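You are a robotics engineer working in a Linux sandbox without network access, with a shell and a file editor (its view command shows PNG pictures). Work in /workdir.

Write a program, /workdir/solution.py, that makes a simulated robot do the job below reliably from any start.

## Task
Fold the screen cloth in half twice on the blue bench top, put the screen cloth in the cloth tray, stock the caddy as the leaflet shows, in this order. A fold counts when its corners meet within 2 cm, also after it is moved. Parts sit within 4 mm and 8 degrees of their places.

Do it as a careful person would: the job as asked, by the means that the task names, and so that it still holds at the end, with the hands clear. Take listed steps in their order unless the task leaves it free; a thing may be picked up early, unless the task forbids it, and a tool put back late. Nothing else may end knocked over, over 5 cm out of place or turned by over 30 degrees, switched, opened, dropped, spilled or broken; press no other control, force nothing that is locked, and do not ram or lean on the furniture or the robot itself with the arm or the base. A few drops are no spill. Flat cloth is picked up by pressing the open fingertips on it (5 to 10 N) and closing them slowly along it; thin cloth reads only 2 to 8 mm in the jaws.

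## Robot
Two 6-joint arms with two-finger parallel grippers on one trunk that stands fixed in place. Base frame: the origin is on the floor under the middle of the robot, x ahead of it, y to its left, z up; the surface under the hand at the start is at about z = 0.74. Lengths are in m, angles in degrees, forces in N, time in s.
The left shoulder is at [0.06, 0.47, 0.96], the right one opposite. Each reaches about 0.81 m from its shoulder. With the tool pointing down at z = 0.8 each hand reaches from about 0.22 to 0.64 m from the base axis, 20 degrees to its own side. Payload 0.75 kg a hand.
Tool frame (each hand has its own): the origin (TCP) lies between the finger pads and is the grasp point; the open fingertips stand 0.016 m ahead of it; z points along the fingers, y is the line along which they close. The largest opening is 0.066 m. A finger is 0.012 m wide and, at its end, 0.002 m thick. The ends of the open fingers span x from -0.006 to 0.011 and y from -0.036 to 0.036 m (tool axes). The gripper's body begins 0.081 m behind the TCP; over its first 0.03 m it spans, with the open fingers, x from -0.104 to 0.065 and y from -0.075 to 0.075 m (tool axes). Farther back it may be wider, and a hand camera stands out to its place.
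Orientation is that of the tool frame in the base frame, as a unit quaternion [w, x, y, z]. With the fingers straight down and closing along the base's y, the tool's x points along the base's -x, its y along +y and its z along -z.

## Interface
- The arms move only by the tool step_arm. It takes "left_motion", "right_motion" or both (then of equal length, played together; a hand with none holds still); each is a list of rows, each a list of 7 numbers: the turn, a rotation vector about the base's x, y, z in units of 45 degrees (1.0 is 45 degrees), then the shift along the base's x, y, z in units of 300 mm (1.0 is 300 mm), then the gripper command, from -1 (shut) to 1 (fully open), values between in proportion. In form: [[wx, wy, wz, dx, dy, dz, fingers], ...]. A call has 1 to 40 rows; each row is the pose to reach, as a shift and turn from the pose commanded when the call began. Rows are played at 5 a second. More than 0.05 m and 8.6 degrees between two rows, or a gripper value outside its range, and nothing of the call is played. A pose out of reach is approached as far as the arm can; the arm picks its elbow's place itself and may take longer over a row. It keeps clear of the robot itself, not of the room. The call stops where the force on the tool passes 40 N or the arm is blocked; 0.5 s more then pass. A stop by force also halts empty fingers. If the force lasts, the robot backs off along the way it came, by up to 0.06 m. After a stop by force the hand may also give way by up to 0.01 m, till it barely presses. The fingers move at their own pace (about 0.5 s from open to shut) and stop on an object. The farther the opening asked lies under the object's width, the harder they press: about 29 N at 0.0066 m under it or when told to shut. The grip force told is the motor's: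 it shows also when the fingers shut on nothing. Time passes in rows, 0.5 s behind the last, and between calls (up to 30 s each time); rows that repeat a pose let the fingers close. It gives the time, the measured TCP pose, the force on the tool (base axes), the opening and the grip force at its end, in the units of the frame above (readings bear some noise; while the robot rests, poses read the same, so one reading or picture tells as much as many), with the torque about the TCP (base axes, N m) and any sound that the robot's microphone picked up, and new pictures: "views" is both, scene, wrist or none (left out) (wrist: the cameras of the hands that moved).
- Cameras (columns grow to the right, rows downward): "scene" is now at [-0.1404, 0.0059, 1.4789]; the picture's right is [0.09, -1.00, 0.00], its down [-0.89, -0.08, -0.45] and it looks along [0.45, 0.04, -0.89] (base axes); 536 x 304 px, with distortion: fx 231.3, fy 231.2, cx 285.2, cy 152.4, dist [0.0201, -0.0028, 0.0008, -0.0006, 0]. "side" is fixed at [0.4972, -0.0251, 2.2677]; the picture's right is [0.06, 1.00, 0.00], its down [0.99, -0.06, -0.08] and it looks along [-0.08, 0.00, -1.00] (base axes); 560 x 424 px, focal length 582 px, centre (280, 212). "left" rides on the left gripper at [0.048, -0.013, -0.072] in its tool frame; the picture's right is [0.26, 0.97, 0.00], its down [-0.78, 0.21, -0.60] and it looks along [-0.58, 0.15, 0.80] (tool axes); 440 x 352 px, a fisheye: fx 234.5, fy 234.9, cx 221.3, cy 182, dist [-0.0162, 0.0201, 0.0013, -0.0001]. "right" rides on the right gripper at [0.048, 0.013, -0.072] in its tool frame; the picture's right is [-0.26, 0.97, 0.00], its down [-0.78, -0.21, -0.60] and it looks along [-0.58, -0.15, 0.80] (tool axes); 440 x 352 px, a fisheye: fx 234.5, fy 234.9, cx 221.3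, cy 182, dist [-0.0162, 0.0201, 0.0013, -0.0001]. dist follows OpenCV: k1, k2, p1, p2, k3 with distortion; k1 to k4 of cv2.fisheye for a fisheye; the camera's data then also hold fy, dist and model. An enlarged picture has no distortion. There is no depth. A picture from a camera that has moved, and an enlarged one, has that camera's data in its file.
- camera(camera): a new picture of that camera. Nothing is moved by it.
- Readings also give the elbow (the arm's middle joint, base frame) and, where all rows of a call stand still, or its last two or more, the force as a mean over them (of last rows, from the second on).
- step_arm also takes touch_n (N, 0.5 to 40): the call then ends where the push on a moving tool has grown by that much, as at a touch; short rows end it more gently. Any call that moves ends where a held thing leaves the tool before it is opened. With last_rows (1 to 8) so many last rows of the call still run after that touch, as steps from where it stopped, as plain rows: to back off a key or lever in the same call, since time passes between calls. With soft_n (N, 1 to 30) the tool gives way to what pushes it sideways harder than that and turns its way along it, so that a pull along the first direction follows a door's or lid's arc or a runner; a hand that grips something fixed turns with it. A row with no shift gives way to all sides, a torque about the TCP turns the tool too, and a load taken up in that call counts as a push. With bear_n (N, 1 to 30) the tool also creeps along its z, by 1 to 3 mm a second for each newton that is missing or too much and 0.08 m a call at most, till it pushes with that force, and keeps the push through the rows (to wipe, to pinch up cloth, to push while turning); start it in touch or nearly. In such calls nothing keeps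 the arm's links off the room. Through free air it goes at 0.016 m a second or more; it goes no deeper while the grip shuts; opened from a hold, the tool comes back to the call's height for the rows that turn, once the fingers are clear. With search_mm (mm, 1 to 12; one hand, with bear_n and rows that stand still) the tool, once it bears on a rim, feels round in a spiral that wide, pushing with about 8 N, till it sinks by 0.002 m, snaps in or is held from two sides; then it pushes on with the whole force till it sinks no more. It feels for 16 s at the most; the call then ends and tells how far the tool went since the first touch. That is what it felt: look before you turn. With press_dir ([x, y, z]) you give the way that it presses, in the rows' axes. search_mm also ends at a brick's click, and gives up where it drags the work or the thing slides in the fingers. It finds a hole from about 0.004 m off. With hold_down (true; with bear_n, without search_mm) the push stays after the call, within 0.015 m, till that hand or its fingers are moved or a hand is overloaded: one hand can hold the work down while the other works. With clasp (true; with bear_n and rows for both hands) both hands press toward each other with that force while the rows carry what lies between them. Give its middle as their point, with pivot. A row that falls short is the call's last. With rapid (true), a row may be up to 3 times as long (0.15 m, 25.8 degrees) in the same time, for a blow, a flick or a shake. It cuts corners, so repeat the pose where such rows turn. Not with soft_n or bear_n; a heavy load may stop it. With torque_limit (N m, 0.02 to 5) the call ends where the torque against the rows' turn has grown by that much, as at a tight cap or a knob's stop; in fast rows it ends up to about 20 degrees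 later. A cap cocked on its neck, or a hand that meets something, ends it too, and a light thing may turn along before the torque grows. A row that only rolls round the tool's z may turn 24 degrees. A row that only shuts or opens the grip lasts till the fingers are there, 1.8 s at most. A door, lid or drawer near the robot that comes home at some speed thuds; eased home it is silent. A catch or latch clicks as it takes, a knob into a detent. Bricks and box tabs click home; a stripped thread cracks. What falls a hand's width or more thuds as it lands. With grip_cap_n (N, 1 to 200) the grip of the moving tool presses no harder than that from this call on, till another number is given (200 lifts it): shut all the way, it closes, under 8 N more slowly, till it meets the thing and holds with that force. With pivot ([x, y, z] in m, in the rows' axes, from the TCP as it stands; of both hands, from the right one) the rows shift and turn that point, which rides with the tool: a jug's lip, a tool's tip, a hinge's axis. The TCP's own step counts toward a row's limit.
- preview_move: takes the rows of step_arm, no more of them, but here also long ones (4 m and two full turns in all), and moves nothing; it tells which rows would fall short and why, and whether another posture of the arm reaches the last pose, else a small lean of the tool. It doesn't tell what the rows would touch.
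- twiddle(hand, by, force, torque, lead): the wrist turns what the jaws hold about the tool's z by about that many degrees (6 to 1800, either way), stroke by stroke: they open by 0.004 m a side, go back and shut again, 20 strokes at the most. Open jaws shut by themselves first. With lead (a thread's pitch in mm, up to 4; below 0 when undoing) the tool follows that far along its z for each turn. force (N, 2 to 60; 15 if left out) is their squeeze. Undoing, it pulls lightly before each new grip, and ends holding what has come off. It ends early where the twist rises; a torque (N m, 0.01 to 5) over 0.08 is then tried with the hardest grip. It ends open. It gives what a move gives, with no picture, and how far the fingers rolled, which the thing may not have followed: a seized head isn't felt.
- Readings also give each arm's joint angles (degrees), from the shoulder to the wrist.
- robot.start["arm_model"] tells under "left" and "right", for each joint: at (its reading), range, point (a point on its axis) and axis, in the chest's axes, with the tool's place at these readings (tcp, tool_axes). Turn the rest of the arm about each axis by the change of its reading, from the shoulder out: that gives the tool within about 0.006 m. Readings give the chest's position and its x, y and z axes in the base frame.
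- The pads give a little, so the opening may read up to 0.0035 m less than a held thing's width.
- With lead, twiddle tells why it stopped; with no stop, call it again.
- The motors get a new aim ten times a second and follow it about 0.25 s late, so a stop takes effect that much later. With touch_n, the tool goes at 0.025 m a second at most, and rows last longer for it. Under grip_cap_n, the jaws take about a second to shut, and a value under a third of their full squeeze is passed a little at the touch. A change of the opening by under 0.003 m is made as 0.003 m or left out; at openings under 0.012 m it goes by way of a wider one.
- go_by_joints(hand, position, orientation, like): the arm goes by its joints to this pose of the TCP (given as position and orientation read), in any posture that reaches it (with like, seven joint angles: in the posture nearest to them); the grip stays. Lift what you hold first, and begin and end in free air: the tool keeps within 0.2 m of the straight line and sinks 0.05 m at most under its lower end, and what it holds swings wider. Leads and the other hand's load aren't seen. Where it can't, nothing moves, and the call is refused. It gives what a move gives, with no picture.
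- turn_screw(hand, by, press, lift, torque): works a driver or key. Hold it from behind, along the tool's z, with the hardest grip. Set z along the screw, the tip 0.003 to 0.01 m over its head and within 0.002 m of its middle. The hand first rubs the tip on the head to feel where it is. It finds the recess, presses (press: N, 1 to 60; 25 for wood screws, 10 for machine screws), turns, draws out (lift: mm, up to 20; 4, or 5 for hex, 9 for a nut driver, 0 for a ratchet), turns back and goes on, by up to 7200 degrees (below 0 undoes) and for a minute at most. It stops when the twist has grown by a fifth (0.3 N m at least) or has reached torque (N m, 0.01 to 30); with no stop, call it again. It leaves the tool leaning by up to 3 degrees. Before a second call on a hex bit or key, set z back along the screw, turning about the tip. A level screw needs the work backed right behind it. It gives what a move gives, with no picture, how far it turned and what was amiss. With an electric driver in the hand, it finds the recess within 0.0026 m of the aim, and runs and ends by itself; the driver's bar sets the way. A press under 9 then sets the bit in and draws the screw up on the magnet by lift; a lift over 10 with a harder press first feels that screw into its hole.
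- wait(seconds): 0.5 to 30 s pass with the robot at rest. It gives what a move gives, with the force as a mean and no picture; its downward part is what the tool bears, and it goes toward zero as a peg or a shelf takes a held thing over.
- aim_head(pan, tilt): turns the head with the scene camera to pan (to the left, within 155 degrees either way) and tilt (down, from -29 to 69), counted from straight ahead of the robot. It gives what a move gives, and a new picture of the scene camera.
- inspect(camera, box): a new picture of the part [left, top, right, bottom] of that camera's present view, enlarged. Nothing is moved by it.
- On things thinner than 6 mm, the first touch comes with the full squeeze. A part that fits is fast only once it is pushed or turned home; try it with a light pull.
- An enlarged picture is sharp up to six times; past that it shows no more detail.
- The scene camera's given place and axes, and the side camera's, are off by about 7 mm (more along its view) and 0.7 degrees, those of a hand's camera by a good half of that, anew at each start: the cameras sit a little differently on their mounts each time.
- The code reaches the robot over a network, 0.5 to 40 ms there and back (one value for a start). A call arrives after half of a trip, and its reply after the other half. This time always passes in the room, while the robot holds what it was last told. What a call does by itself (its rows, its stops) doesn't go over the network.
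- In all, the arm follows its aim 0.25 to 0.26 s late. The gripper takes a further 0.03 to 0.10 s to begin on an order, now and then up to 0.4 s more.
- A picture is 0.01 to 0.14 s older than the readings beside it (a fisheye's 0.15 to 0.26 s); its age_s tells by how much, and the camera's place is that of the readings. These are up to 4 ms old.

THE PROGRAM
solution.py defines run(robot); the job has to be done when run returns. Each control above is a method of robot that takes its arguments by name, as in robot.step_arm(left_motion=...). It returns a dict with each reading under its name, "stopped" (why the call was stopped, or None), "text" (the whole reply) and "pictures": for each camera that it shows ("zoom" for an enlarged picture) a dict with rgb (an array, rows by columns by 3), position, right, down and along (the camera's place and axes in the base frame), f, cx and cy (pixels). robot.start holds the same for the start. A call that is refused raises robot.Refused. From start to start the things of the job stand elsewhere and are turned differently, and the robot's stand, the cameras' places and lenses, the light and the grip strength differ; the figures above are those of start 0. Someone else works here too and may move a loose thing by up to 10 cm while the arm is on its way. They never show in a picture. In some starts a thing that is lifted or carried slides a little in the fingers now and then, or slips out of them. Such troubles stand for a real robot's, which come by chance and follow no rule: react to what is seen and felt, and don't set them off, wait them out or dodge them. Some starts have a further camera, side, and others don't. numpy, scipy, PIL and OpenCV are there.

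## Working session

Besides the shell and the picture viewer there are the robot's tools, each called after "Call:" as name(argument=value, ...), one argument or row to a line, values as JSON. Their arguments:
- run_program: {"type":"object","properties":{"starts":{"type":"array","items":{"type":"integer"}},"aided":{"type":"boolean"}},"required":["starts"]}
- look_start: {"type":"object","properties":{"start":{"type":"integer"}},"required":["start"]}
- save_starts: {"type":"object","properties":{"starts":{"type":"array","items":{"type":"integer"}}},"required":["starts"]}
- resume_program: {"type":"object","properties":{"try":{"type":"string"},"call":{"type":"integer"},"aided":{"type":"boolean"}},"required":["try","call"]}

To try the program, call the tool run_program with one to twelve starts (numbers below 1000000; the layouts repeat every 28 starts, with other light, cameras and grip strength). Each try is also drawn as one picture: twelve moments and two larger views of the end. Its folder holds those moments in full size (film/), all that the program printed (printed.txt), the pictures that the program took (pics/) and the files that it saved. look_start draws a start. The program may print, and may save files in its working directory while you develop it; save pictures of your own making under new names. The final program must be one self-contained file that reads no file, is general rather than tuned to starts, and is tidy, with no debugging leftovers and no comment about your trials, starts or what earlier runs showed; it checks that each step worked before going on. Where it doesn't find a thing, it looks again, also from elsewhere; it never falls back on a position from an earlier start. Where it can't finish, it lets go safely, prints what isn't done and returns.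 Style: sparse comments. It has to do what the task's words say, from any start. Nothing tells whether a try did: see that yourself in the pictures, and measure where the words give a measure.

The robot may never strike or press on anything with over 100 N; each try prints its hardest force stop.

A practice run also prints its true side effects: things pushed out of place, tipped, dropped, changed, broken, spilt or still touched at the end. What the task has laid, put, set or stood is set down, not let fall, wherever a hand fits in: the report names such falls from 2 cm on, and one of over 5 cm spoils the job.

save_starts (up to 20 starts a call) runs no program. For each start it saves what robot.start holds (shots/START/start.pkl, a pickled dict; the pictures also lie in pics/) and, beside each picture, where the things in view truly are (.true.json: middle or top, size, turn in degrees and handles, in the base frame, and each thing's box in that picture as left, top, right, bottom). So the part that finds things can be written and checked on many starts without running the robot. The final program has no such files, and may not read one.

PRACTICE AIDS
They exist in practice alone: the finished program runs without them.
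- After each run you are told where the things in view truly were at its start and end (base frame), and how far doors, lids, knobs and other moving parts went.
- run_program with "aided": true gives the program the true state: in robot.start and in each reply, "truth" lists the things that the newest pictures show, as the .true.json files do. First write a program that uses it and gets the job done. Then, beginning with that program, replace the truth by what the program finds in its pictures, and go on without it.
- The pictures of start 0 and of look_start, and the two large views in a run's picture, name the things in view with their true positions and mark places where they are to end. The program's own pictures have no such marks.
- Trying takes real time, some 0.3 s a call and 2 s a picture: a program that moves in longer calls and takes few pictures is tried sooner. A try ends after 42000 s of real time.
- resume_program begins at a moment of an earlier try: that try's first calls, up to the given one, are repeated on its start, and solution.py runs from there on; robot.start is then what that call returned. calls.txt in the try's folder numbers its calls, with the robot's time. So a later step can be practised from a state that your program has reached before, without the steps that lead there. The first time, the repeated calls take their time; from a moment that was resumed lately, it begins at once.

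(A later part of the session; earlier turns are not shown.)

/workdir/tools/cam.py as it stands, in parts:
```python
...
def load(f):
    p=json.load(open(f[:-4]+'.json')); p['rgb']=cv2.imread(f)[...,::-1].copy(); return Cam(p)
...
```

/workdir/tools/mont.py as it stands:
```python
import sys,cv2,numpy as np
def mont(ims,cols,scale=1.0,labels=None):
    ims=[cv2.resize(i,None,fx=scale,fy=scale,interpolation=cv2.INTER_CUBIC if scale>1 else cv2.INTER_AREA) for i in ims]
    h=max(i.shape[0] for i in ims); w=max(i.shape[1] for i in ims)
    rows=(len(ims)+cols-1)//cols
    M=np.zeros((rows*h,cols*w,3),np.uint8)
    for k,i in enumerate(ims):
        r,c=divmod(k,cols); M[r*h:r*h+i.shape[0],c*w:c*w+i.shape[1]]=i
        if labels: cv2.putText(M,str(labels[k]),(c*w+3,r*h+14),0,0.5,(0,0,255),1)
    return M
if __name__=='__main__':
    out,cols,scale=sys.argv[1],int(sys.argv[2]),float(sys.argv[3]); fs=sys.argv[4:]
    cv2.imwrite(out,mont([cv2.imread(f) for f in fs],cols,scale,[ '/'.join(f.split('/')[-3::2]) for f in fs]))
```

View /workdir/runs/312_start606/film.png

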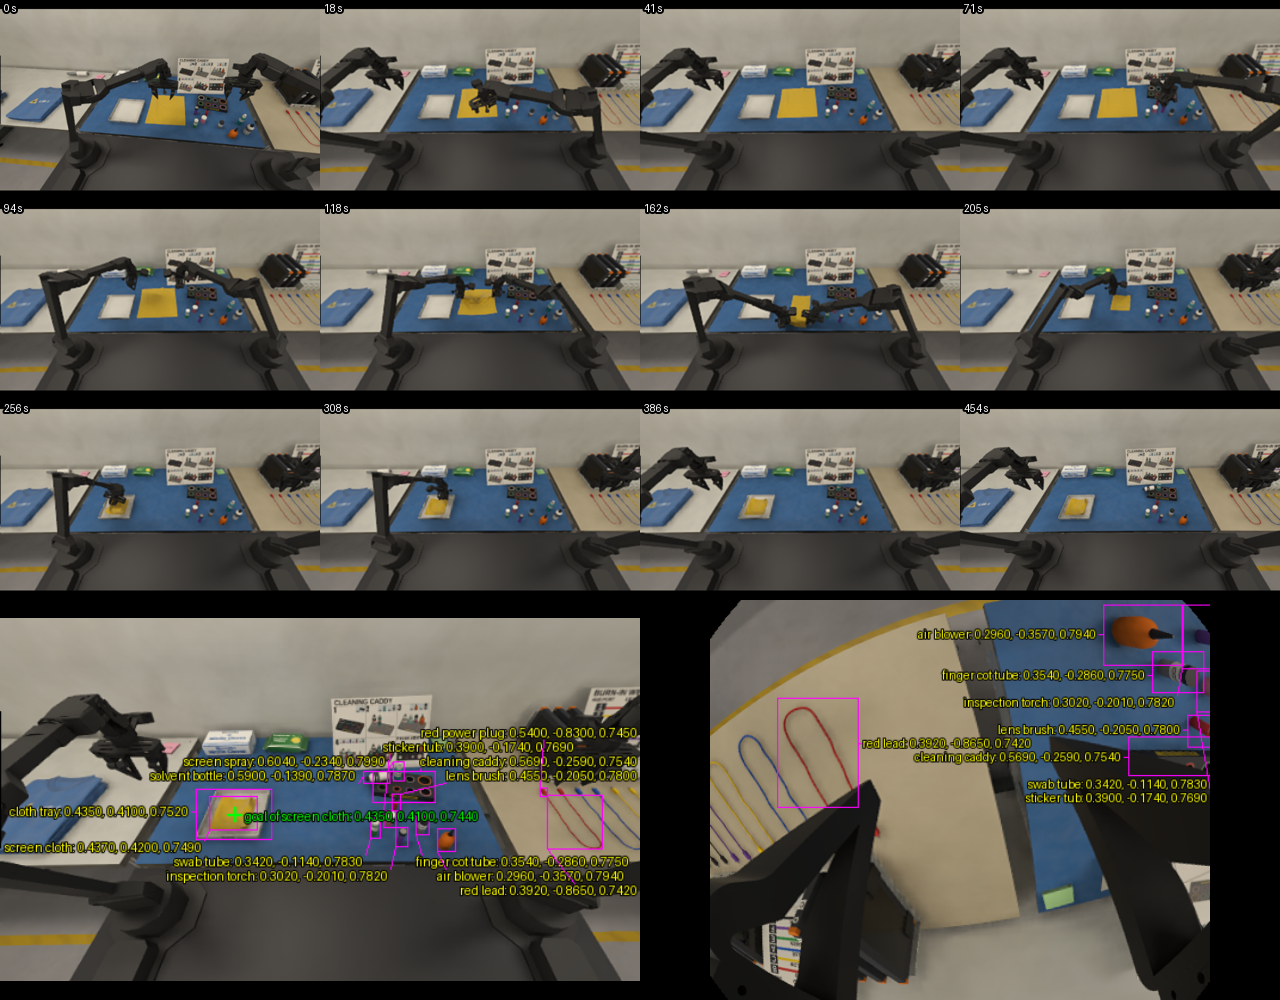

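```bash
cd /workdir && ls runs/312_start606/pics/*.png | tail -22 | xargs -n1 basename | tr '\n' ' '; cd runs/312_start606/pics; python3 /workdir/tools/mont.py /tmp/m.png 4 0.9 $(ls *.png | tail -16 | head -12); cat /workdir/src/e_parts.py
```

```text
219_right.png 222_right.png 224_right.png 227_right.png 229_right.png 231_right.png 233_right.png 235_right.png 240_right.png 242_right.png 244_right.png 250_right.png 260_zoom.png 262_right.png 264_right.png 268_zoom.png 270_right.png 273_right.png 275_right.png 282_zoom.png 285_right.png 287_right.png 

TRAVEL = BENCH + 0.148
GRIP = 20
PAD_GIVE = 0.0048
TILTS, HEADINGS = np.meshgrid(np.arange(-15, 46, 5.0), np.arange(-160, 161, 10.0), indexing="ij")


def holding(part, foot, heading, tilt):
    return np.r_[foot + UP * part.hold - axes([0, 0, 0, heading, tilt, 0])[:, 0] * PAD_X, heading, tilt, 0]


def postures(bench, part, foot, play):
    """For each tilt, the best pose for holding a standing part, and its merit: its clearance, less tolls."""
    arm = bench.rig.arms["right"]
    angles = np.c_[arm.outward(foot) + HEADINGS.ravel(), -TILTS.ravel()]
    R = Rotation.from_euler("ZY", angles, degrees=True).as_matrix() * [-1, 1, -1]
    tcp = foot + UP * part.hold - R[..., 0] * PAD_X
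    points = tcp[:, None] + hand_points("right", part.opening(play)) @ R.transpose(0, 2, 1)
    room = np.full(len(R), 0.012)
    for solid in bench.solids([part]) + [Solid((0, 0), BENCH, (9, 9)), Solid(arm.shoulder, 1.1, radius=0.1)]:
        if solid.distance(at(foot, BENCH)) < 0.16:
            room = np.minimum(room, solid.distance(points).min(1))
    toll = np.zeros(len(R))
    for lift in (0, 0.11):
        wrist = tcp + UP * lift - R[..., 2] * arm.hand_length - arm.shoulder
        out = unit(wrist[:, :2])
        droop = np.arctan2(wrist[:, 2], norm(wrist[:, :2])) - np.arccos(np.minimum(norm(wrist) / 0.605, 1))
        forward = (R[:, :2, 2] * out).sum(1)
        straight, bent_up = forward * np.cos(droop) + R[:, 2, 2] * np.sin(droop), R[:, 2, 2] * np.cos(droop) - forward * np.sin(droop)
        toll = np.max([toll, norm(wrist) - Arm.REACH + 0.004, 0.17 - norm(wrist[:, :2]), 0.3 * (straight - 0.94), 0.1 * (bent_up + 0.1)], axis=0)
    merit = (room - 2 * toll).reshape(TILTS.shape) - 3e-6 * TILTS ** 2 - 1.2e-7 * HEADINGS ** 2
    return [holding(part, foot, arm.outward(foot) + HEADINGS[0, k], tilt) for k, tilt in zip(merit.argmax(1), TILTS[:, 0])], merit.max(1)


def travel(rig, goal, height, gaps=None):
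    """Leads the right hand straight up to a height, and along it till it is over a pose."""
    go(rig, {"right": [raised(pose, max(0, height - pose[2])) for pose in (rig.pose("right"), goal)]}, gaps, rest=2)


def release(rig, gap):
    rig.grip({"right": gap}, rows=2, rest=1, grip_cap_n=200)
    pose = rig.pose("right")
    go(rig, {"right": raised(pose, max(0.005, TRAVEL - pose[2]))}, pace=0.015, rest=2)


def free_spot(bench, part, near, needed=None):
    """A place to stand a part, near a point and clear of the needed points."""
    spots = block([max(bench.edge + 0.04, 0.27), -0.56, BENCH], [0.58, -0.05, BENCH], 0.015)
    room = [solid.distance(spots) for solid in bench.solids([part])] + [np.full(len(spots), 0.07)]
    if needed is not None:
        room.append(cKDTree(needed[needed[:, 2] < BENCH + part.height + 0.02, :2]).query(spots[:, :2])[0] - 0.01)
    return spots[(np.min(room, axis=0) - 0.03 * norm(spots - near)).argmax()]


class Errand:
    """Taking a part somewhere with the right hand; once it is held, foot and axis place it in the tool's frame."""

    def __init__(self, bench, part):
        self.rig, self.bench, self.part = bench.rig, bench, part
        self.foot = self.axis = self.row = None
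        self.rows_tried, self.suspicious = [], True

    def holds(self):
        return self.foot is not None and self.rig.gap("right") > 0.6 * self.part.opening(0)

    def look(self):
        if not self.holds():
            raise Failed(f"the {self.part.name} slipped out of the hand")
        return self.rig.wrist("right")

    def pick(self, goal):
        rig, part = self.rig, self.part
        if part not in self.bench.parts:
            raise Failed(f"the {part.name} is not to be seen standing")
        near = self.bench.parts[part]
        (poses, here), (_, there) = postures(self.bench, part, near, 0.018), postures(self.bench, part, goal, 0.008)
        tried = sum(0.005 * (np.abs(np.arange(len(here)) - row) < 2) for row in self.rows_tried)
        self.row = (np.minimum(here, there) + 0.3 * (here + there) - tried).argmax()
        self.rows_tried.append(self.row)
        pose = poses[self.row]
        note("---", part.name, pose[3:5], here[self.row] * 1000, there[self.row] * 1000)
        travel(rig, pose, TRAVEL, {"right": part.opening(0.018)})
        view = rig.wrist("right")
        starts = [find_standing(part, [view], near[:2] - 0.02, near[:2] + 0.02)[0], *near + at(block([-0.005] * 2 + [0], [0.005] * 2 + [0], 0.005), 0)]
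        foot, share = max((fit_standing(part, view, start) for start in starts), key=lambda fit: fit[1])
        foot = at(foot, BENCH)
        note("stand", part, (foot - near) * 1000, share, part.evidence([view], foot))
        if share < 0.15 or part.evidence([view], foot) < 0.35:
            raise Failed(f"the {part.name} does not stay in its place")
        if self.suspicious and self.bench.is_disturbed(view):
            self.suspicious = False
            raise Failed(f"the things round the {part.name} do not stay in place")
        pose = holding(part, foot, *pose[3:5])
        go(rig, {"right": [raised(pose, TRAVEL - pose[2] - 0.008), pose]}, pace=0.014)
        foot, share = fit_standing(part, rig.wrist("right"), foot)
        pose = holding(part, foot, *pose[3:5])
        note("down", part, (pose - rig.pose("right"))[:3] * 1000, share)
        if share < 0.2:
            raise Failed(f"the {part.name} is not between the fingers")
        if norm(pose[:3] - rig.pose("right")[:3]) > 0.002:
            go(rig, {"right": pose}, pace=0.004)
        pose = rig.pose("right")
        self.foot, self.axis = (foot - pose[:3]) @ axes(pose) * [1, 0, 1], unit(axes(pose)[2] * [1, 0, 1])
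        rig.grip({"right": 0.0}, rows=3, rest=2, grip_cap_n=GRIP)
        note("gap", rig.gap("right") * 1000, rig.reading["right_grip_force"])
        del self.bench.parts[part]

    def seen(self, view, slide=0.0, swing=0.0, above=-1.0):
        """The held part's foot and axis by its edges, and the share of them found; the search may begin slid and swung."""
        p, R = view.tool
        axis = turn([0, np.radians(swing), 0]) @ self.axis
        foot = self.foot + self.axis * self.part.hold - axis * (self.part.hold + slide)
        width = self.part.width(self.part.hold)
        squeezed = R * [1, (view.gap + 0.001) / width if view.gap < width - PAD_GIVE else 1, 1] @ R.T
        foot, axis, share = fit_part(self.part, view, p + R @ foot, R @ axis, R.T * [[0.002], [0.001], [0.0015]],
                                     R.T[:2] * np.radians([[1.0], [2.0]]), (0.004, 0.002, 0.0012), above, squeezed)
        return (foot - p) @ R, axis @ R, share

    def has_slid(self, view):
        foot = self.seen(view, above=0.02)[0]
        note("slid", self.part, (foot - self.foot) * 1000)
        return norm(foot - self.foot) > 0.003

    def bring(self, goal):
        """Carries the part over a point and sees how it sits in the hand; gives the pose to leave it in, and the picture."""
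        poses, merits = postures(self.bench, self.part, goal, 0.008)
        if merits[self.row] < -0.006:
            raise Failed(f"there is no room to leave the {self.part.name}")
        travel(self.rig, poses[self.row], BENCH + 0.125 + self.part.hold)
        view = self.look()
        fits = [self.seen(view, slide, swing) for slide in (0, 0.005, 0.01) for swing in (0, -6, 6)]
        best = max(fits, key=lambda fit: fit[2] + 0.1 * (fit is fits[0]))
        note("held", self.part, (best[0] - self.foot) * 1000, np.degrees(view.tool[1] @ best[1])[:2], " ".join("%.0f" % (100 * f[2]) for f in fits))
        self.foot, self.axis, _ = best
        return poses[self.row], view

    def upright(self, foot, like):
        """The pose, near another, in which the held part stands upright on a point."""
        R = axes(like)
        lean = np.cross(R @ self.axis, UP)
        R = turn(lean * np.clip(2 - np.radians(3) / (norm(lean) + 1e-9), 0, 1)) @ R
        return pose_of(foot - R @ self.foot, R)

    def see_hole(self, view, reaches):
        """The middle of the part's ring; None if the caddy is not in its place."""
        holes, shares = fit_caddy(view, self.bench.caddy, reaches)
        note("rings", shares * 100)
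        if np.sort(shares)[-2] < 0.2 and shares[PARTS.index(self.part)] < 0.45:
            return None
        angle, shift = rigid_fit(np.array([part.hole for part in PARTS]), holes[:, :2])
        self.bench.caddy = np.r_[shift, angle]
        return holes[PARTS.index(self.part)]

    def enter(self, hole, like):
        """Lines the part up and lowers it into its hole; False if something was amiss."""
        rig = self.rig
        go(rig, {"right": [self.upright(hole + UP * height, like) for height in (max(0.03, rig.pose("right")[2] - like[2] - 0.045), 0.01)]}, pace=0.015)
        for height in (0.007, 0.006, None):
            view = self.look()
            hole = self.see_hole(view, (0.004, 0.002, 0.0015))
            if hole is None or self.has_slid(view):
                return False
            off = view.tool[0] + view.tool[1] @ self.foot - hole
            note("over", self.part, off * 1000)
            if norm(off[:2]) < 0.001 or height is None:
                break
            go(rig, {"right": self.upright(hole + UP * height, like)}, pace=0.015)
        for depth, short, pace in ((0.006, 0.0025, 0.004), (0.0225, 0.0065, 0.006)):
            pose = self.upright(hole - UP * depth, like)
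            arrived = rig.move({"right": pose}, pace=pace) and rig.pose("right")[2] < pose[2] + short
            note("in", self.part, (rig.pose("right") - pose)[:3] * 1000, rig.reading["right_force"])
            if not arrived or depth < 0.01 and self.has_slid(self.look()):
                return False
        return True

    def insert(self):
        rig, bench, part = self.rig, self.bench, self.part
        self.pick(bench.hole(part))
        for _ in range(5):
            like, view = self.bring(bench.hole(part))
            hole = self.see_hole(view, (0.008, 0.004, 0.002, 0.0015))
            if hole is None:
                bench.survey(part)
            elif self.enter(hole, like):
                self.foot = None
                release(rig, part.opening(0.008))
                view = rig.wrist("right")
                self.see_hole(view, (0.004, 0.002, 0.0015))
                note("left", part, part.evidence([view], bench.hole(part)))
                if part.evidence([view], bench.hole(part)) < 0.18:
                    raise Failed(f"the {part.name} does not sit in its hole")
                return bench.seated.append(part)
        raise Failed(f"the {part.name} does not go into its hole")

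    def set_down(self, spot):
        pose = self.upright(spot, self.bring(spot)[0])
        go(self.rig, {"right": [raised(pose, 0.03), raised(pose, 0.006)]}, pace=0.015)
        self.rig.press({"right": pose}, 3)
        self.foot, self.bench.parts[self.part] = None, spot
        release(self.rig, self.part.opening(0.012))

    def set_aside(self, needed):
        spot = free_spot(self.bench, self.part, self.bench.parts.get(self.part, PARK["right"][:3]), needed)
        self.pick(spot)
        self.set_down(spot)

    def persist(self, work, *details):
        """Does the work; where it goes wrong, the hand is freed and it begins again with a new look."""
        for last in (False, False, False, True):
            try:
                return work(self, *details)
            except Failed as trouble:
                note("trouble", self.part, trouble)
                if self.holds():
                    self.set_down(free_spot(self.bench, self.part, self.rig.pose("right")[:3]))
                self.foot = None
                release(self.rig, self.part.opening(0.018))
                if last:
                    raise trouble
                self.bench.survey()
```

View /tmp/m.png

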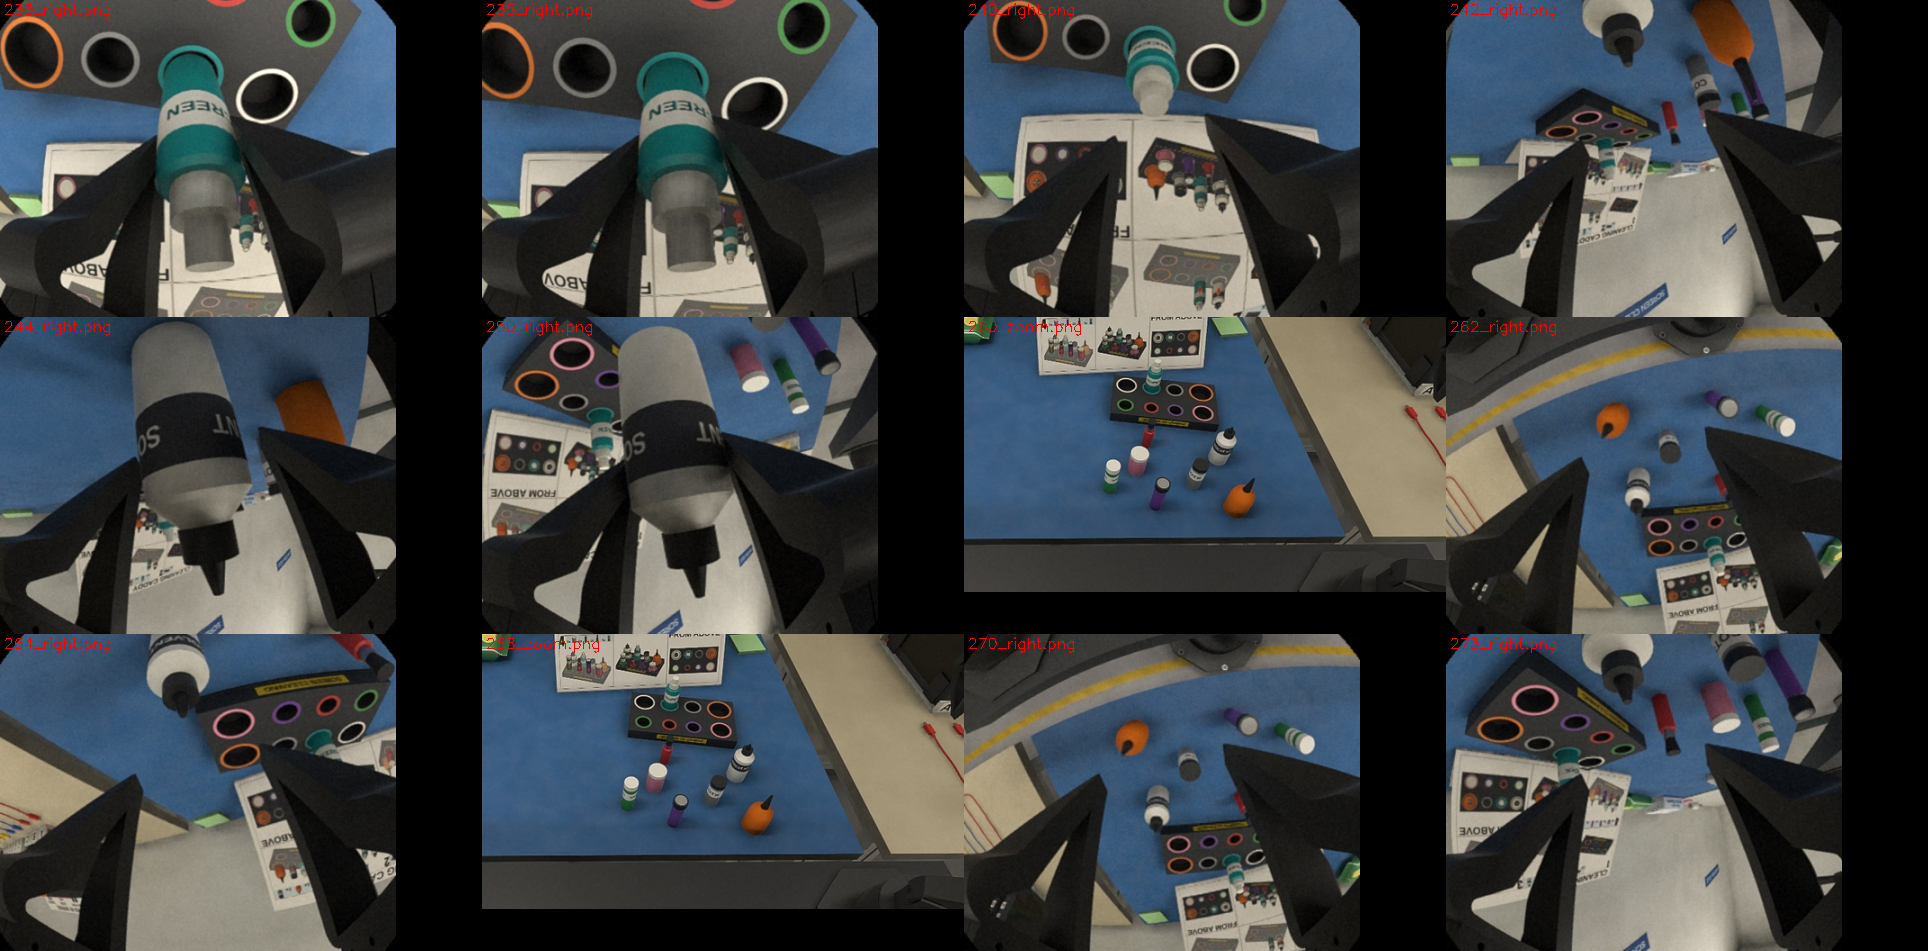

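```bash
cd /workdir/runs/312_start606/pics; python3 /workdir/tools/mont.py /tmp/m.png 4 1.0 275_right.png 282_zoom.png 285_right.png 287_right.png; for f in 242 244 250 264 273 275; do python3 -c "
import json,numpy as np
d=json.load(open('${f}_right.json')); print($f,{k:np.round(d[k],3).tolist() for k in ('position','along','right')})"; done; sed -n 1,284p /workdir/src/b_rig.py
```

```text
242 {'position': [0.286, -0.523, 0.909], 'along': [0.566, 0.806, -0.172], 'right': [-0.776, 0.592, 0.22]}
244 {'position': [0.288, -0.518, 0.822], 'along': [0.565, 0.81, -0.156], 'right': [-0.78, 0.586, 0.219]}
250 {'position': [0.379, -0.414, 0.94], 'along': [0.464, 0.866, -0.188], 'right': [-0.842, 0.497, 0.208]}
264 {'position': [0.35, -0.322, 0.927], 'along': [0.845, -0.35, -0.404], 'right': [0.42, 0.902, 0.096]}
273 {'position': [0.374, -0.417, 0.906], 'along': [0.47, 0.863, -0.182], 'right': [-0.839, 0.502, 0.211]}
275 {'position': [0.376, -0.412, 0.819], 'along': [0.464, 0.87, -0.166], 'right': [-0.844, 0.491, 0.217]}
class Arm:
    JOINTS = [0, 1, 3, 4, 5, 6]
    REACH = 0.592
    SAG = np.radians([0, -3.0, -1.27, -2.0, -0.95, 0])
    STICK = np.radians([[0.18, 0.33, 0.21, 0.16, 0.23, 0.21], [0, 1.82, 0.84, 0, 0, 0]])

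    def __init__(self, start, hand):
        model, chest = start["arm_model"][hand], np.array(start["chest position"])
        self.home = np.radians(model["at"])[self.JOINTS]
        self.range = np.radians(model["range"])[self.JOINTS] + [0.025, -0.025]
        self.points = np.array(model["point"])[self.JOINTS] + chest
        self.dirs = unit(np.array(model["axis"])[self.JOINTS])
        self.tcp = np.array(model["tcp"]) + chest
        self.tool = Rotation.from_matrix(np.array(model["tool_axes"]).T).as_matrix()
        self.shoulder = self.points[1].copy()
        self.hand_length = norm(self.tcp - self.points[4])
        self.aim, self.doubt = None, 0.0
        self.order = float(np.clip(start[hand + "_finger_gap"], 0, FULL_GAP))

    def chain(self, q):
        R, t, points, dirs = np.eye(3), np.zeros(3), [], []
        for point, axis, angle in zip(self.points, self.dirs, q - self.home):
            points.append(R @ point + t)
            dirs.append(R @ axis)
            Q = turn(dirs[-1] * angle)
            R, t = Q @ R, Q @ (t - points[-1]) + points[-1]
        return R @ self.tcp + t, R @ self.tool, np.array(points), np.array(dirs)

    def forward(self, q):
        return self.chain(q)[:2]

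    def inverse(self, p, R, q, reach=REACH + 0.012):
        wrist = p - R[:, 2] * self.hand_length - self.points[1]
        p = p - unit(wrist) * max(0.0, norm(wrist) - reach)
        for _ in range(40):
            here, now, points, dirs = self.chain(q)
            miss = np.r_[p - here, turn_of(R @ now.T)]
            if np.abs(miss).max() < 2e-5:
                break
            J = np.c_[np.cross(dirs, here - points), dirs].T
            step = np.linalg.solve(J.T @ J + 1e-6 * np.eye(6), J.T @ miss)
            q = q + step / max(1.0, np.abs(step).max() / 0.3)
        return q

    def band(self, q):
        """A joint rests while its aim leads it by its sag, give or take its friction; both grow with the lever."""
        tcp, _, points, dirs = self.chain(q)
        lever = (np.cross(UP, np.array([tcp, points[4], points[4], tcp, tcp, tcp]) - points) * dirs).sum(1)
        return self.SAG * lever, self.STICK[0] + self.STICK[1] * np.abs(lever)

    def aimed(self, q):
        return self.inverse(*self.aim, q)

    def guess_aim(self, q, sagged):
        self.aim, self.doubt = self.forward(q + sagged * self.band(q)[0]), 4.0

    def learn_aim(self, q, expected):
        """Corrects the reckoned aim by how far the joints are from where they should have come to rest."""
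        limit = np.radians(0.4 + self.doubt)
        gain = self.doubt / (self.doubt + 1)
        self.aim = self.forward(self.aimed(q) + gain * np.clip(q - expected, -limit, limit))
        self.doubt = gain + 0.03

    def stretch(self, pose):
        return norm(pose[:3] - axes(pose)[:, 2] * self.hand_length - self.shoulder)

    def outward(self, xy):
        return bearing(np.asarray(xy)[..., :2] - self.shoulder[:2])

    def unwound(self, pose):
        """The same pose, its heading counted the way that the wrist can roll to it."""
        pose = np.array(pose, float)
        out = self.outward(pose)
        pose[3] = out + wrap(pose[3] - out)
        return pose


class Calibration:
    """Errors of the scene camera, the joints and the hand cameras, fitted to all that was seen."""
    SPAN = {"scene": slice(0, 6), "left": slice(6, 21), "right": slice(21, 36)}
    HAND_SPREAD = np.r_[[0.005] * 3, np.radians([0.4] * 3 + [1.5, 1, 1, 3, 3, 2]), [0.008] * 3]
    SPREAD = np.r_[[0.009] * 3, np.radians([0.7] * 3), HAND_SPREAD, HAND_SPREAD]

    def __init__(self, arms):
        self.arms, self.x, self.terms = arms, np.zeros(36), []

    def joint_error(self, hand, x=None):
        x = (self.x if x is None else x)[self.SPAN[hand]]
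        arm = self.arms[hand]
        return x[6:12], x[12:] + arm.tcp - arm.forward(arm.home + x[6:12])[0]

    def carried(self, hand, q, p, R, x=None):
        """Where something truly is that the readings at joints q put at p, R."""
        offset, shift = self.joint_error(hand, x)
        (a, A), (b, B) = self.arms[hand].forward(q), self.arms[hand].forward(q + offset)
        return B @ A.T @ (p - a) + b + shift, B @ A.T @ R

    def mounted(self, view, x):
        (p, R), error = view.given, x[self.SPAN[view.owner]]
        return p + R @ error[:3], R @ turn(error[3:6])

    def camera(self, view, x):
        p, R = self.mounted(view, x)
        return (p, R) if view.owner == "scene" else self.carried(view.owner, view.q, p, R, x)

    def place(self, view):
        view.p, view.R = self.camera(view, self.x)
        if view.owner != "scene":
            view.tool = self.carried(view.owner, view.q, *view.read_tool)
        return view

    def add_tips(self, view, tips, pixels):
        p, R = view.read_tool
        points, rays = p + tips @ R.T, view.rays(pixels)

        def miss(x):
            c, C = self.mounted(view, x)
            return np.cross(unit((points - c) @ C), rays)[:, :2].ravel() / 0.004
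        self.terms.append(((view.owner,), miss))

    def add_shared(self, view, pixels, scene, scene_pixels, z, spread, across=None):
        """Points on a level that both views show; with across, only that direction is known."""
        rays, scene_rays = view.rays(pixels), scene.rays(scene_pixels)

        def miss(x):
            d = meet_level(*self.camera(view, x), rays, z) - meet_level(*self.camera(scene, x), scene_rays, z)
            return (d.ravel() if across is None else (d * across).sum(1)) / spread
        self.terms.append(((view.owner, "scene"), miss))

    def solve(self, rounds=4):
        for _ in range(rounds):
            H, g = np.eye(36), self.x / self.SPREAD
            for owners, miss in self.terms:
                r = miss(self.x)
                J = np.zeros((len(r), 36))
                for i in np.concatenate([np.arange(36)[self.SPAN[o]] for o in owners]):
                    x = self.x.copy()
                    x[i] += 1e-3 * self.SPREAD[i]
                    J[:, i] = (miss(x) - r) / 1e-3
                w = 1 / (1 + (r / 1.5) ** 2)
                H, g = H + J.T @ (J * w[:, None]), g + J.T @ (r * w)
            self.x = self.x - np.linalg.solve(H, g) * self.SPREAD
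        for hand, arm in self.arms.items():
            arm.shoulder = arm.points[1] + self.joint_error(hand)[1]


class Rig:
    """The robot in calibrated poses, with the sag and friction of its joints made up for."""

    def __init__(self, robot):
        self.robot, self.reading = robot, dict(robot.start)
        self.arms = {hand: Arm(robot.start, hand) for hand in HANDS}
        self.calibration = Calibration(self.arms)
        self.whole, self.head = View(robot.start["pictures"]["scene"], "scene"), None
        for hand, arm in self.arms.items():
            arm.guess_aim(self.joints(hand), 0.8)

    def take(self, reply):
        self.reading.update(reply)
        return reply

    def read_tool(self, hand):
        w, x, y, z = self.reading[hand + "_orientation"]
        return np.array(self.reading[hand + "_position"]), Rotation.from_quat([x, y, z, w]).as_matrix()

    def joints(self, hand):
        rough = np.radians(self.reading[hand + "_joint angles"])[Arm.JOINTS]
        return self.arms[hand].inverse(*self.read_tool(hand), rough)

    def pose(self, hand):
        true = self.calibration.carried(hand, self.joints(hand), *self.read_tool(hand))
        return self.arms[hand].unwound(pose_of(*true))

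    def gap(self, hand):
        return self.reading[hand + "_finger_gap"]

    def aim_head(self, pan, tilt):
        if self.head != (pan, tilt):
            self.head = pan, tilt
            self.whole = View(self.take(self.robot.aim_head(pan=pan, tilt=tilt))["pictures"]["scene"], "scene")

    def scene(self):
        self.whole = View(self.robot.camera(camera="scene")["pictures"]["scene"], "scene")
        return self.calibration.place(self.whole)

    def zoom(self, points):
        """An enlarged scene picture that holds these points."""
        pixels = self.calibration.place(self.whole).pixel(np.reshape(points, (-1, 3)))
        size = self.whole.size
        half = size / 2 * np.clip(((np.ptp(pixels, axis=0) + 6) / size).max(), 1 / 6, 1)
        middle = np.clip((pixels.min(0) + pixels.max(0)) / 2, half, size - half)
        box = [int(v) for v in np.r_[middle - half, middle + half]]
        return self.calibration.place(View(self.robot.inspect(camera="scene", box=box)["pictures"]["zoom"], "scene"))

    def wrist(self, hand, box=None):
        if box is None:
            view = View(self.robot.camera(camera=hand)["pictures"][hand], hand)
        else:
            view = View(self.robot.inspect(camera=hand, box=[int(v) for v in box])["pictures"]["zoom"], hand)
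        view.q, view.read_tool, view.gap = self.joints(hand), self.read_tool(hand), self.gap(hand)
        return self.calibration.place(view)

    def send(self, steps, **options):
        """Plays rows of turn (radians), shift and opening, keeping track of the aims; False if they were cut short."""
        motions = {hand + "_motion": np.c_[rows[:, :3] / (np.pi / 4), rows[:, 3:6] / 0.3,
                                           np.clip(2 * rows[:, 6] / FULL_GAP - 1, -1, 1)].tolist() for hand, rows in steps.items()}
        reply = self.take(self.robot.step_arm(**motions, **options))
        short = "approached as far as" in reply["text"]
        for hand, arm in self.arms.items():
            if hand in steps:
                last = steps[hand][-1]
                arm.aim, arm.order = (arm.aim[0] + last[3:6], turn(last[:3]) @ arm.aim[1]), last[6]
            if reply["stopped"] or short and hand in steps:
                arm.guess_aim(self.joints(hand), 0 if reply["stopped"] else 1)
        return not (reply["stopped"] or short)

    def move(self, paths, gaps=None, pace=0.03, rest=1, **options):
        """Leads each hand through its poses, all in step; False if the way was cut short."""
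        paths = {h: np.array([self.pose(h)] + [self.arms[h].unwound(p) for p in np.reshape(path, (-1, 6))])
                 for h, path in paths.items()}
        spans = np.max([[norm(np.diff(p[:, :3], axis=0)), norm(np.diff(p[:, 3:], axis=0)) * 0.005] for p in paths.values()], axis=0)
        counts = (np.maximum(spans[0] / pace, spans[1] / 0.0275)).astype(int) + 1
        marks = np.concatenate([k + np.linspace(0, 1, n + 1)[1:] for k, n in enumerate(counts)])
        ease = [0.45, 0.13] if spans[:, -1].max() / counts[-1] > 0.009 else []
        marks = np.r_[marks[:-1], marks[-1] - np.array(ease + [0] * (rest + 1)) / counts[-1]]
        for hand, gap in (gaps or {}).items():
            self.arms[hand].order = gap
        for part in np.array_split(marks, (len(marks) + 39) // 40):
            steps, expected = {}, {}
            for hand, path in paths.items():
                poses = np.array([np.interp(part, np.arange(len(path)), column) for column in path.T]).T
                steps[hand], expected[hand] = self.rows(hand, poses)
            if not self.send(steps, **options):
                return False
        for hand, q in expected.items():
            self.arms[hand].learn_aim(self.joints(hand), q)
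        return True

    def rows(self, hand, poses):
        """Rows that bring the hand to these poses, and the joint angles that they should end in."""
        arm, q, rows = self.arms[hand], self.joints(hand), []
        offset, shift = self.calibration.joint_error(hand)
        sag, friction = arm.band(q)
        lead, expected, step = arm.aimed(q) - q - sag, q, np.zeros(6)
        for pose in poses:
            q_next = np.clip(arm.inverse(pose[:3] - shift, axes(pose), q + offset, Arm.REACH + 0.003) - offset, *arm.range.T)
            sag, friction = arm.band(q_next)
            lead, q = np.clip(lead + 30 * (q_next - q), -friction, friction), q_next
            expected = np.clip(expected, q + lead - friction, q + lead + friction)
            p, R = arm.forward(q + sag + lead)
            change = np.r_[turn_of(R @ arm.aim[1].T @ turn(step[:3]).T), p - arm.aim[0] - step[3:]]
            change /= max(1.0, norm(change[:3]) / np.radians(8.4), norm(change[3:]) / 0.049)
            step = np.r_[turn_of(turn(change[:3]) @ turn(step[:3])), step[3:] + change[3:]]
            rows.append([*step, arm.order])
        return np.array(rows), expected

    def push(self, steps, **options):
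        """Plain rows of turn (degrees), shift and opening, which keep whatever the hand bears on."""
        return self.send({hand: np.reshape(rows, (-1, 7)) * np.r_[[np.pi / 180] * 3, [1] * 4] for hand, rows in steps.items()}, **options)

    def press(self, goals, force):
        """Lowers hands that are on their way down till they bear on what lies under them; True if all do.

        The push comes from the shoulder alone, so that the fingers do not creep.
        """
        free = {hand: np.clip(self.reading[hand + "_force"][2], 2, 7) for hand in goals}
        for _ in range(12):
            steps = {}
            for hand, goal in goals.items():
                pose, load = self.pose(hand), self.reading[hand + "_force"][2] - free[hand]
                if load < force - 1.5:
                    fall, lever = np.clip(pose[2] - goal[2], 0, 0.006) * (load < 2), pose[:3] - self.arms[hand].shoulder
                    swing = np.cross(UP, lever) / (lever[:2] @ lever[:2]) * min((force - load) / STIFFNESS * 0.8, 0.006 - fall)
                    level = np.clip(np.degrees(turn_of(axes(goal) @ axes(pose).T)) * [0.5, 0.5, 0], -0.5, 0.5)
                    steps[hand] = [*level + np.degrees(swing), *np.cross(swing, lever) - fall * UP, self.arms[hand].order]
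            if not steps or not self.push(steps):
                return not steps
        return False

    def grip(self, gaps, rows=1, rest=0, **options):
        steps = {hand: np.r_[np.linspace(self.arms[hand].order, gap, rows + 1)[1:], [gap] * rest] for hand, gap in gaps.items()}
        return self.send({hand: np.c_[np.zeros((len(step), 6)), step] for hand, step in steps.items()}, **options)
```

View /tmp/m.png

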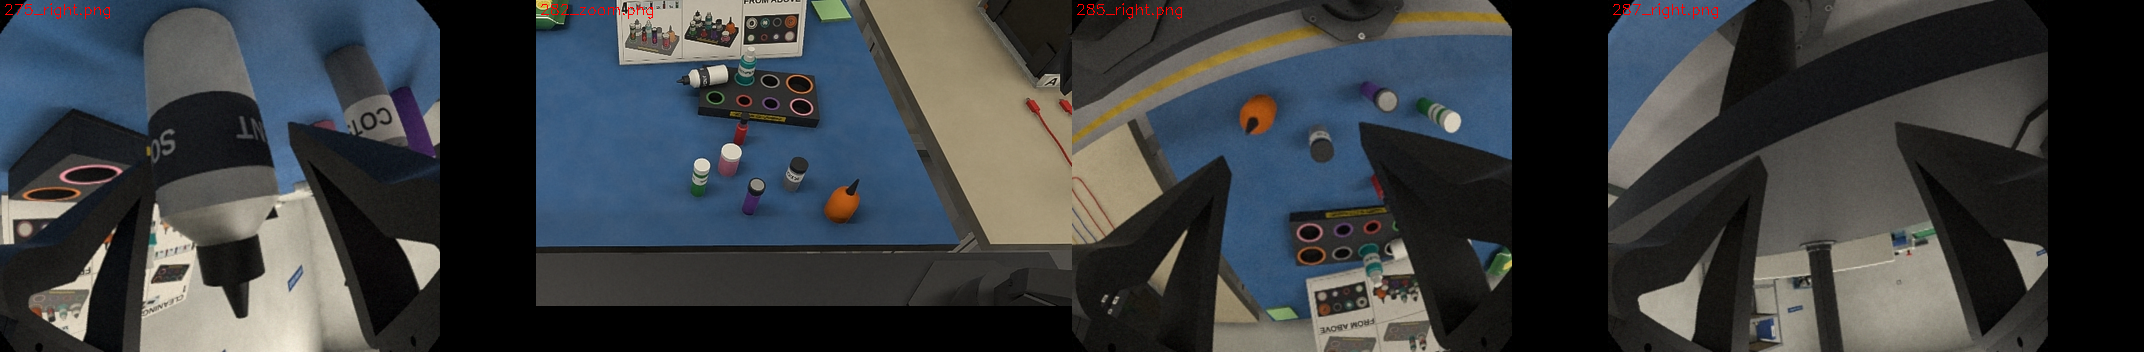

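```bash
cd /workdir && cat > solution.py <<'E'
def run(robot):
    print(robot.start["text"][:900])
E
grep -n "def go" -A12 src/*.py; grep -n "class Part" -A62 src/c_things.py
```

```text
src/d_bench.py:37:def go(rig, paths, gaps=None, **options):
src/d_bench.py-38-    if not rig.move(paths, gaps, **options):
src/d_bench.py-39-        raise Failed("an arm was held up on its way")
src/d_bench.py-40-
src/d_bench.py-41-
src/d_bench.py-42-def park(rig, *hands):
src/d_bench.py-43-    paths = {}
src/d_bench.py-44-    for hand in hands:
src/d_bench.py-45-        pose = rig.pose(hand)
src/d_bench.py-46-        paths[hand] = [raised(pose, max(0, BENCH + 0.21 - pose[2])), PARK[hand]]
src/d_bench.py-47-    go(rig, paths, pace=0.04)
src/d_bench.py-48-
src/d_bench.py-49-
57:class Part:
58-    """A round thing: its hole in the caddy, where it is held, and its outline as height, radius, shade; all in mm."""
59-
60-    def __init__(self, name, hole, hold, *outline):
61-        self.name, self.hole, self.hold, self.shade = name, np.array(hole) / 1000, hold / 1000, outline[0][2]
62-        self.levels, self.radii = np.array([point[:2] for point in outline]).T / 1000
63-        self.shades = [point[2] for point in outline]
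64-        self.height, self.radius = self.levels[-1], self.radii[0]
65-        self.ring = self.radius + 0.0015 + RING / 2
66-        self.bands = []
67-        for k in range(1, len(outline)):
68-            if k == 1 or self.shades[k] != self.shades[k - 1]:
69-                self.bands.append((self.shades[k], []))
70-            (r0, r1), (z0, z1) = self.radii[k - 1:k + 1], self.levels[k - 1:k + 1]
71-            count = int(np.hypot(r1 - r0, z1 - z0) / 0.014) + 1
72-            for share in (np.arange(count) + 0.5) / count:
73-                r, z = r0 + (r1 - r0) * share, z0 + (z1 - z0) * share
74-                for c, s in toward(np.array([-52, 0, 52] + [130, -130] * int(r1 == 0))):
75-                    self.bands[-1][1].append((r * c, r * s, z, (z1 - z0) * c * r / count, (r0 - r1) * r / count))
76-        for side in (-1, 1):
77-            self.bands.append(("bench", [(0, side * (self.radius + 0.005), z, 1e-4, 5e-5) for z in np.linspace(0.1, 0.9, 4) * self.height]))
78-        self.bands.append(("bench", [(self.radius + 0.006, 0, 0, 1e-4, 1e-4), (-max(self.radii[-2], 0.01) - 0.006, 0, self.height, 1e-4, 1e-4)]))
79-
80-    def width(self, z):
81-        return 2 * np.interp(z, self.levels, self.radii)
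82-
83-    def evidence(self, views, feet, axis=UP):
84-        """How well the pictures bear out that the part is there, from 0 to 1; every band has to fit."""
85-        eyes = [unit(view.p - feet - axis * self.height / 2) for view in views]
86-        frames = [facing(eye, axis) for eye in eyes]
87-        total = weights = 0
88-        for shade, marks in self.bands:
89-            marks, fit, seen, area = np.array(marks), 0, 0, 1e-9
90-            for view, eye, frame in zip(views, eyes, frames):
91-                pixels = view.pixel(feet[..., None, :] + marks[:, :3] @ frame)
92-                shown = np.maximum((frame[..., ::2, :] * eye[..., None, :]).sum(-1) @ marks[:, 3:].T, 0)
93-                fit = fit + (sample(likeness(view, shade), pixels) * shown).sum(-1)
94-                seen = seen + (sample(likeness(view, "any"), pixels) * shown).sum(-1)
95-                area = area + shown.sum(-1)
96-            least = 0.25 if shade == "bench" else 0.04
97-            total = total + np.sqrt(area) * np.log(least + (1 - least) * (fit + 0.02 * area) / (seen + 0.1 * area))
98-            weights = weights + np.sqrt(area)
99-        return np.exp(total / weights)
100-
101-    def edges(self, eye, foot, axis):
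102-        """The visible edges: points from the foot, ways out of the shade and along the edge, and the shades."""
103-        frame = facing(eye - foot, axis)
104-        eye = frame @ (eye - foot)
105-        found, hidden_below = [], 2
106-        for k in range(1, len(self.levels)):
107-            (r0, r1), (z0, z1), shade = self.radii[k - 1:k + 1], self.levels[k - 1:k + 1], self.shades[k]
108-            hidden = (r0 + (r1 - r0) / (z1 - z0 + 1e-6) * (eye[2] - z0)) / eye[0]
109-            if z1 - z0 > 0.005 and abs(hidden) < 0.8:
110-                for z in np.arange(z0 + 0.002, z1, 0.004):
111-                    for c, s in toward(np.degrees(np.arccos(hidden)) * np.array([-1, 1])):
112-                        found.append((shade, [c * self.width(z) / 2, s * self.width(z) / 2, z], [c, s, 0], [(r1 - r0) * c, (r1 - r0) * s, z1 - z0]))
113-            for c, s in toward(np.arange(0, 360, 7.5 if k == 1 else 15)) if r0 > 0.006 else ():
114-                if c > hidden + max(0.35, 0.004 / eye[0]) and (c < hidden_below or shade != self.shades[k - 1]):
115-                    found.append((shade, [r0 * c, r0 * s, z0], unit([(r0 - r1) * c, (r0 - r1) * s, z0 - z1]), [-s, c, 0]))
116-            hidden_below = hidden
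117-        shades, *vectors = map(np.array, zip(*found))
118-        sight = vectors[0][:, None] + (eye - vectors[0])[:, None] * np.linspace(0.02, 0.6, 30)[:, None]
119-        free = ((norm(sight[..., :2]) > self.width(sight[..., 2]) / 2 - 0.0005) | (sight[..., 2] > self.height)).all(1)
```

Call:
resume_program(
  try="312_start606",
  call=215,
  aided=true,
)

```text
start 606: the program ran to its end; ended at 365 s after 0 calls; force stops 0; side effects: cs solvent is still touched; picture: runs/313_start606/film.png
truly, at the start (base frame, m): screen cloth middle [0.49, 0.107, 0.741], its own corners [[0.336, 0.251, 0.741], [0.345, -0.047, 0.741], [0.644, -0.032, 0.742], [0.632, 0.256, 0.741]], 100% lying open; blue bench top top [0.585, 0.075, 0.74], turned -90.0 degrees; cloth tray inside top [0.435, 0.41, 0.744], turned -90.0 degrees; cleaning caddy middle [0.569, -0.259, 0.754], turned -99.0 degrees; solvent bottle middle [0.334, -0.463, 0.793], turned -127.0 degrees; screen spray middle [0.4, -0.434, 0.794], turned -120.0 degrees; finger cot tube middle [0.354, -0.286, 0.775], turned -148.0 degrees; air blower middle [0.296, -0.357, 0.794], turned 49.0 degrees; swab tube middle [0.342, -0.114, 0.783], turned -29.0 degrees; lens brush middle [0.455, -0.205, 0.78], turned 36.0 degrees; inspection torch middle [0.454, -0.121, 0.782], turned -91.0 degrees; sticker tub middle [0.39, -0.174, 0.769], turned -39.0 degrees; cloth tray middle [0.435, 0.41, 0.752], turned -90.0 degrees
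truly, at the end (base frame, m): screen cloth middle [0.437, 0.42, 0.749], its own corners [[0.508, 0.351, 0.747], [0.505, 0.35, 0.753], [0.507, 0.365, 0.749], [0.5, 0.348, 0.746]], 26% lying open; blue bench top top [0.585, 0.075, 0.74], turned -90.0 degrees; cloth tray inside top [0.435, 0.41, 0.744], turned -90.0 degrees; cleaning caddy middle [0.569, -0.259, 0.754], turned -99.0 degrees; solvent bottle middle [0.462, -0.334, 0.914], turned -170.0 degrees; screen spray middle [0.604, -0.235, 0.799], turned -103.0 degrees; finger cot tube middle [0.354, -0.286, 0.775], turned -148.0 degrees; air blower middle [0.296, -0.357, 0.794], turned 49.0 degrees; swab tube middle [0.342, -0.114, 0.783], turned -29.0 degrees; lens brush middle [0.455, -0.205, 0.78], turned 36.0 degrees; inspection torch middle [0.302, -0.201, 0.782], turned -85.0 degrees; sticker tub middle [0.39, -0.174, 0.769], turned -39.0 degrees; cloth tray middle [0.435, 0.41, 0.752], turned -90.0 degrees; leaflet middle [0.784, -0.171, 0.873], turned -87.0 degrees
time_s: 364.9
left_position: [0.3478, 0.522, 1.0436]
left_orientation: [0.005, 0.001, 1.0, 0.003]
left_force: [2.9, 1.2, -0.3]
left_ft_torque: [-0.03, -0.03, 0.02]
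left_finger_gap: 0.066
left_grip_force: 0.1
left_joint angles: [-10.1, -12.9, 0.0, 107.2, -0.2, 85.1, -10.2]
left_elbow: [0.051, 0.468, 1.2661]
right_position: [0.4663, -0.3286, 0.9167]
right_orientation: [0.36, -0.159, 0.917, 0.063]
right_force: [-10.8, -4.1, 0.5]
right_ft_torque: [-0.04, 0.16, -0.02]
right_finger_gap: 0.0354
right_grip_force: 20.9
right_joint angles: [19.0, 1.4, 0.0, 129.3, 3.7, 6.5, -4.2]
right_elbow: [0.123, -0.4479, 1.2589]
right hand out of reach, approached as far as the arm can: row 14 (row 14: the arm can't take that pose from this posture; short by 0.017 m and 5.0 degrees)
right joints allow a turn about the tool's z of: [180.0, -180.0]
chest position: [0.0, 0.0001, 0.9599]
chest axes: [[1.0, 0.0, 0.
```

Call:
resume_program(
  try="312_start606",
  call=243,
  aided=true,
)

```text
start 606: the program ran to its end; ended at 421 s after 0 calls; force stops 0; side effects: cs solvent is still touched; picture: runs/314_start606/film.png
truly, at the start (base frame, m): screen cloth middle [0.49, 0.107, 0.741], its own corners [[0.336, 0.251, 0.741], [0.345, -0.047, 0.741], [0.644, -0.032, 0.742], [0.632, 0.256, 0.741]], 100% lying open; blue bench top top [0.585, 0.075, 0.74], turned -90.0 degrees; cloth tray inside top [0.435, 0.41, 0.744], turned -90.0 degrees; cleaning caddy middle [0.569, -0.259, 0.754], turned -99.0 degrees; solvent bottle middle [0.334, -0.463, 0.793], turned -127.0 degrees; screen spray middle [0.4, -0.434, 0.794], turned -120.0 degrees; finger cot tube middle [0.354, -0.286, 0.775], turned -148.0 degrees; air blower middle [0.296, -0.357, 0.794], turned 49.0 degrees; swab tube middle [0.342, -0.114, 0.783], turned -29.0 degrees; lens brush middle [0.455, -0.205, 0.78], turned 36.0 degrees; inspection torch middle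 [0.454, -0.121, 0.782], turned -91.0 degrees; sticker tub middle [0.39, -0.174, 0.769], turned -39.0 degrees; cloth tray middle [0.435, 0.41, 0.752], turned -90.0 degrees
truly, at the end (base frame, m): screen cloth middle [0.437, 0.42, 0.749], its own corners [[0.508, 0.351, 0.747], [0.505, 0.35, 0.753], [0.507, 0.365, 0.749], [0.5, 0.348, 0.746]], 26% lying open; blue bench top top [0.585, 0.075, 0.74], turned -90.0 degrees; cloth tray inside top [0.435, 0.41, 0.744], turned -90.0 degrees; cleaning caddy middle [0.569, -0.259, 0.754], turned -99.0 degrees; solvent bottle middle [0.611, -0.175, 0.914], turned 139.0 degrees; screen spray middle [0.604, -0.235, 0.799], turned -103.0 degrees; finger cot tube middle [0.354, -0.286, 0.775], turned -148.0 degrees; air blower middle [0.296, -0.357, 0.794], turned 49.0 degrees; swab tube middle [0.342, -0.114, 0.783], turned -29.0 degrees; lens brush middle [0.455, -0.205, 0.78], turned 36.0 degrees; inspection torch middle [0.302, -0.201, 0.782], turned -85.0 degrees; sticker tub middle [0.39, -0.174, 0.769], turned -39.0 degrees; leaflet middle [0.784, -0.171, 0.873], turned -87.0 degrees; cloth tray middle [0.435, 0.41, 0.752], turned -90.0 degrees; sticky notes middle [0.865, -0.495, 0.745], turned -84.0 degrees
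time_s: 420.7
left_position: [0.3474, 0.522, 1.045]
left_orientation: [0.007, 0.001, 1.0, 0.004]
left_force: [1.2, 0.9, 0.0]
left_mean force: [0.67, -0.02, 0.05]
left_ft_torque: [-0.03, 0.01, 0.0]
left_finger_gap: 0.066
left_grip_force: 0.0
left_joint angles: [-10.1, -13.1, 0.0, 107.2, -0.2, 85.1, -10.3]
left_elbow: [0.0499, 0.4679, 1.2659]
right_position: [0.6172, -0.1772, 0.9234]
right_orientation: [0.373, 0.262, 0.882, -0.122]
right_force: [-21.2, -18.2, -2.5]
right_mean force: [-20.09, -18.27, -1.83]
right_ft_torque: [0.07, -0.2, 0.22]
right_finger_gap: 0.0354
right_grip_force: 21.0
right_joint angles: [40.5, 54.1, 0.0, 40.9, -46.0, 75.9, 81.6]
right_elbow: [0.2709, -0.2901, 1.088]
right joints allow a turn about the tool's z of: [90.0, -250.0]
chest position: [0.0, 0.0001, 0.9599]
chest axes: [[1.0, 0.0, 0.0], [0.0, 1.0, 0.0], [0.0, 0.0, 1.0]]
head pan, tilt: [-0.1, 49.9]
```

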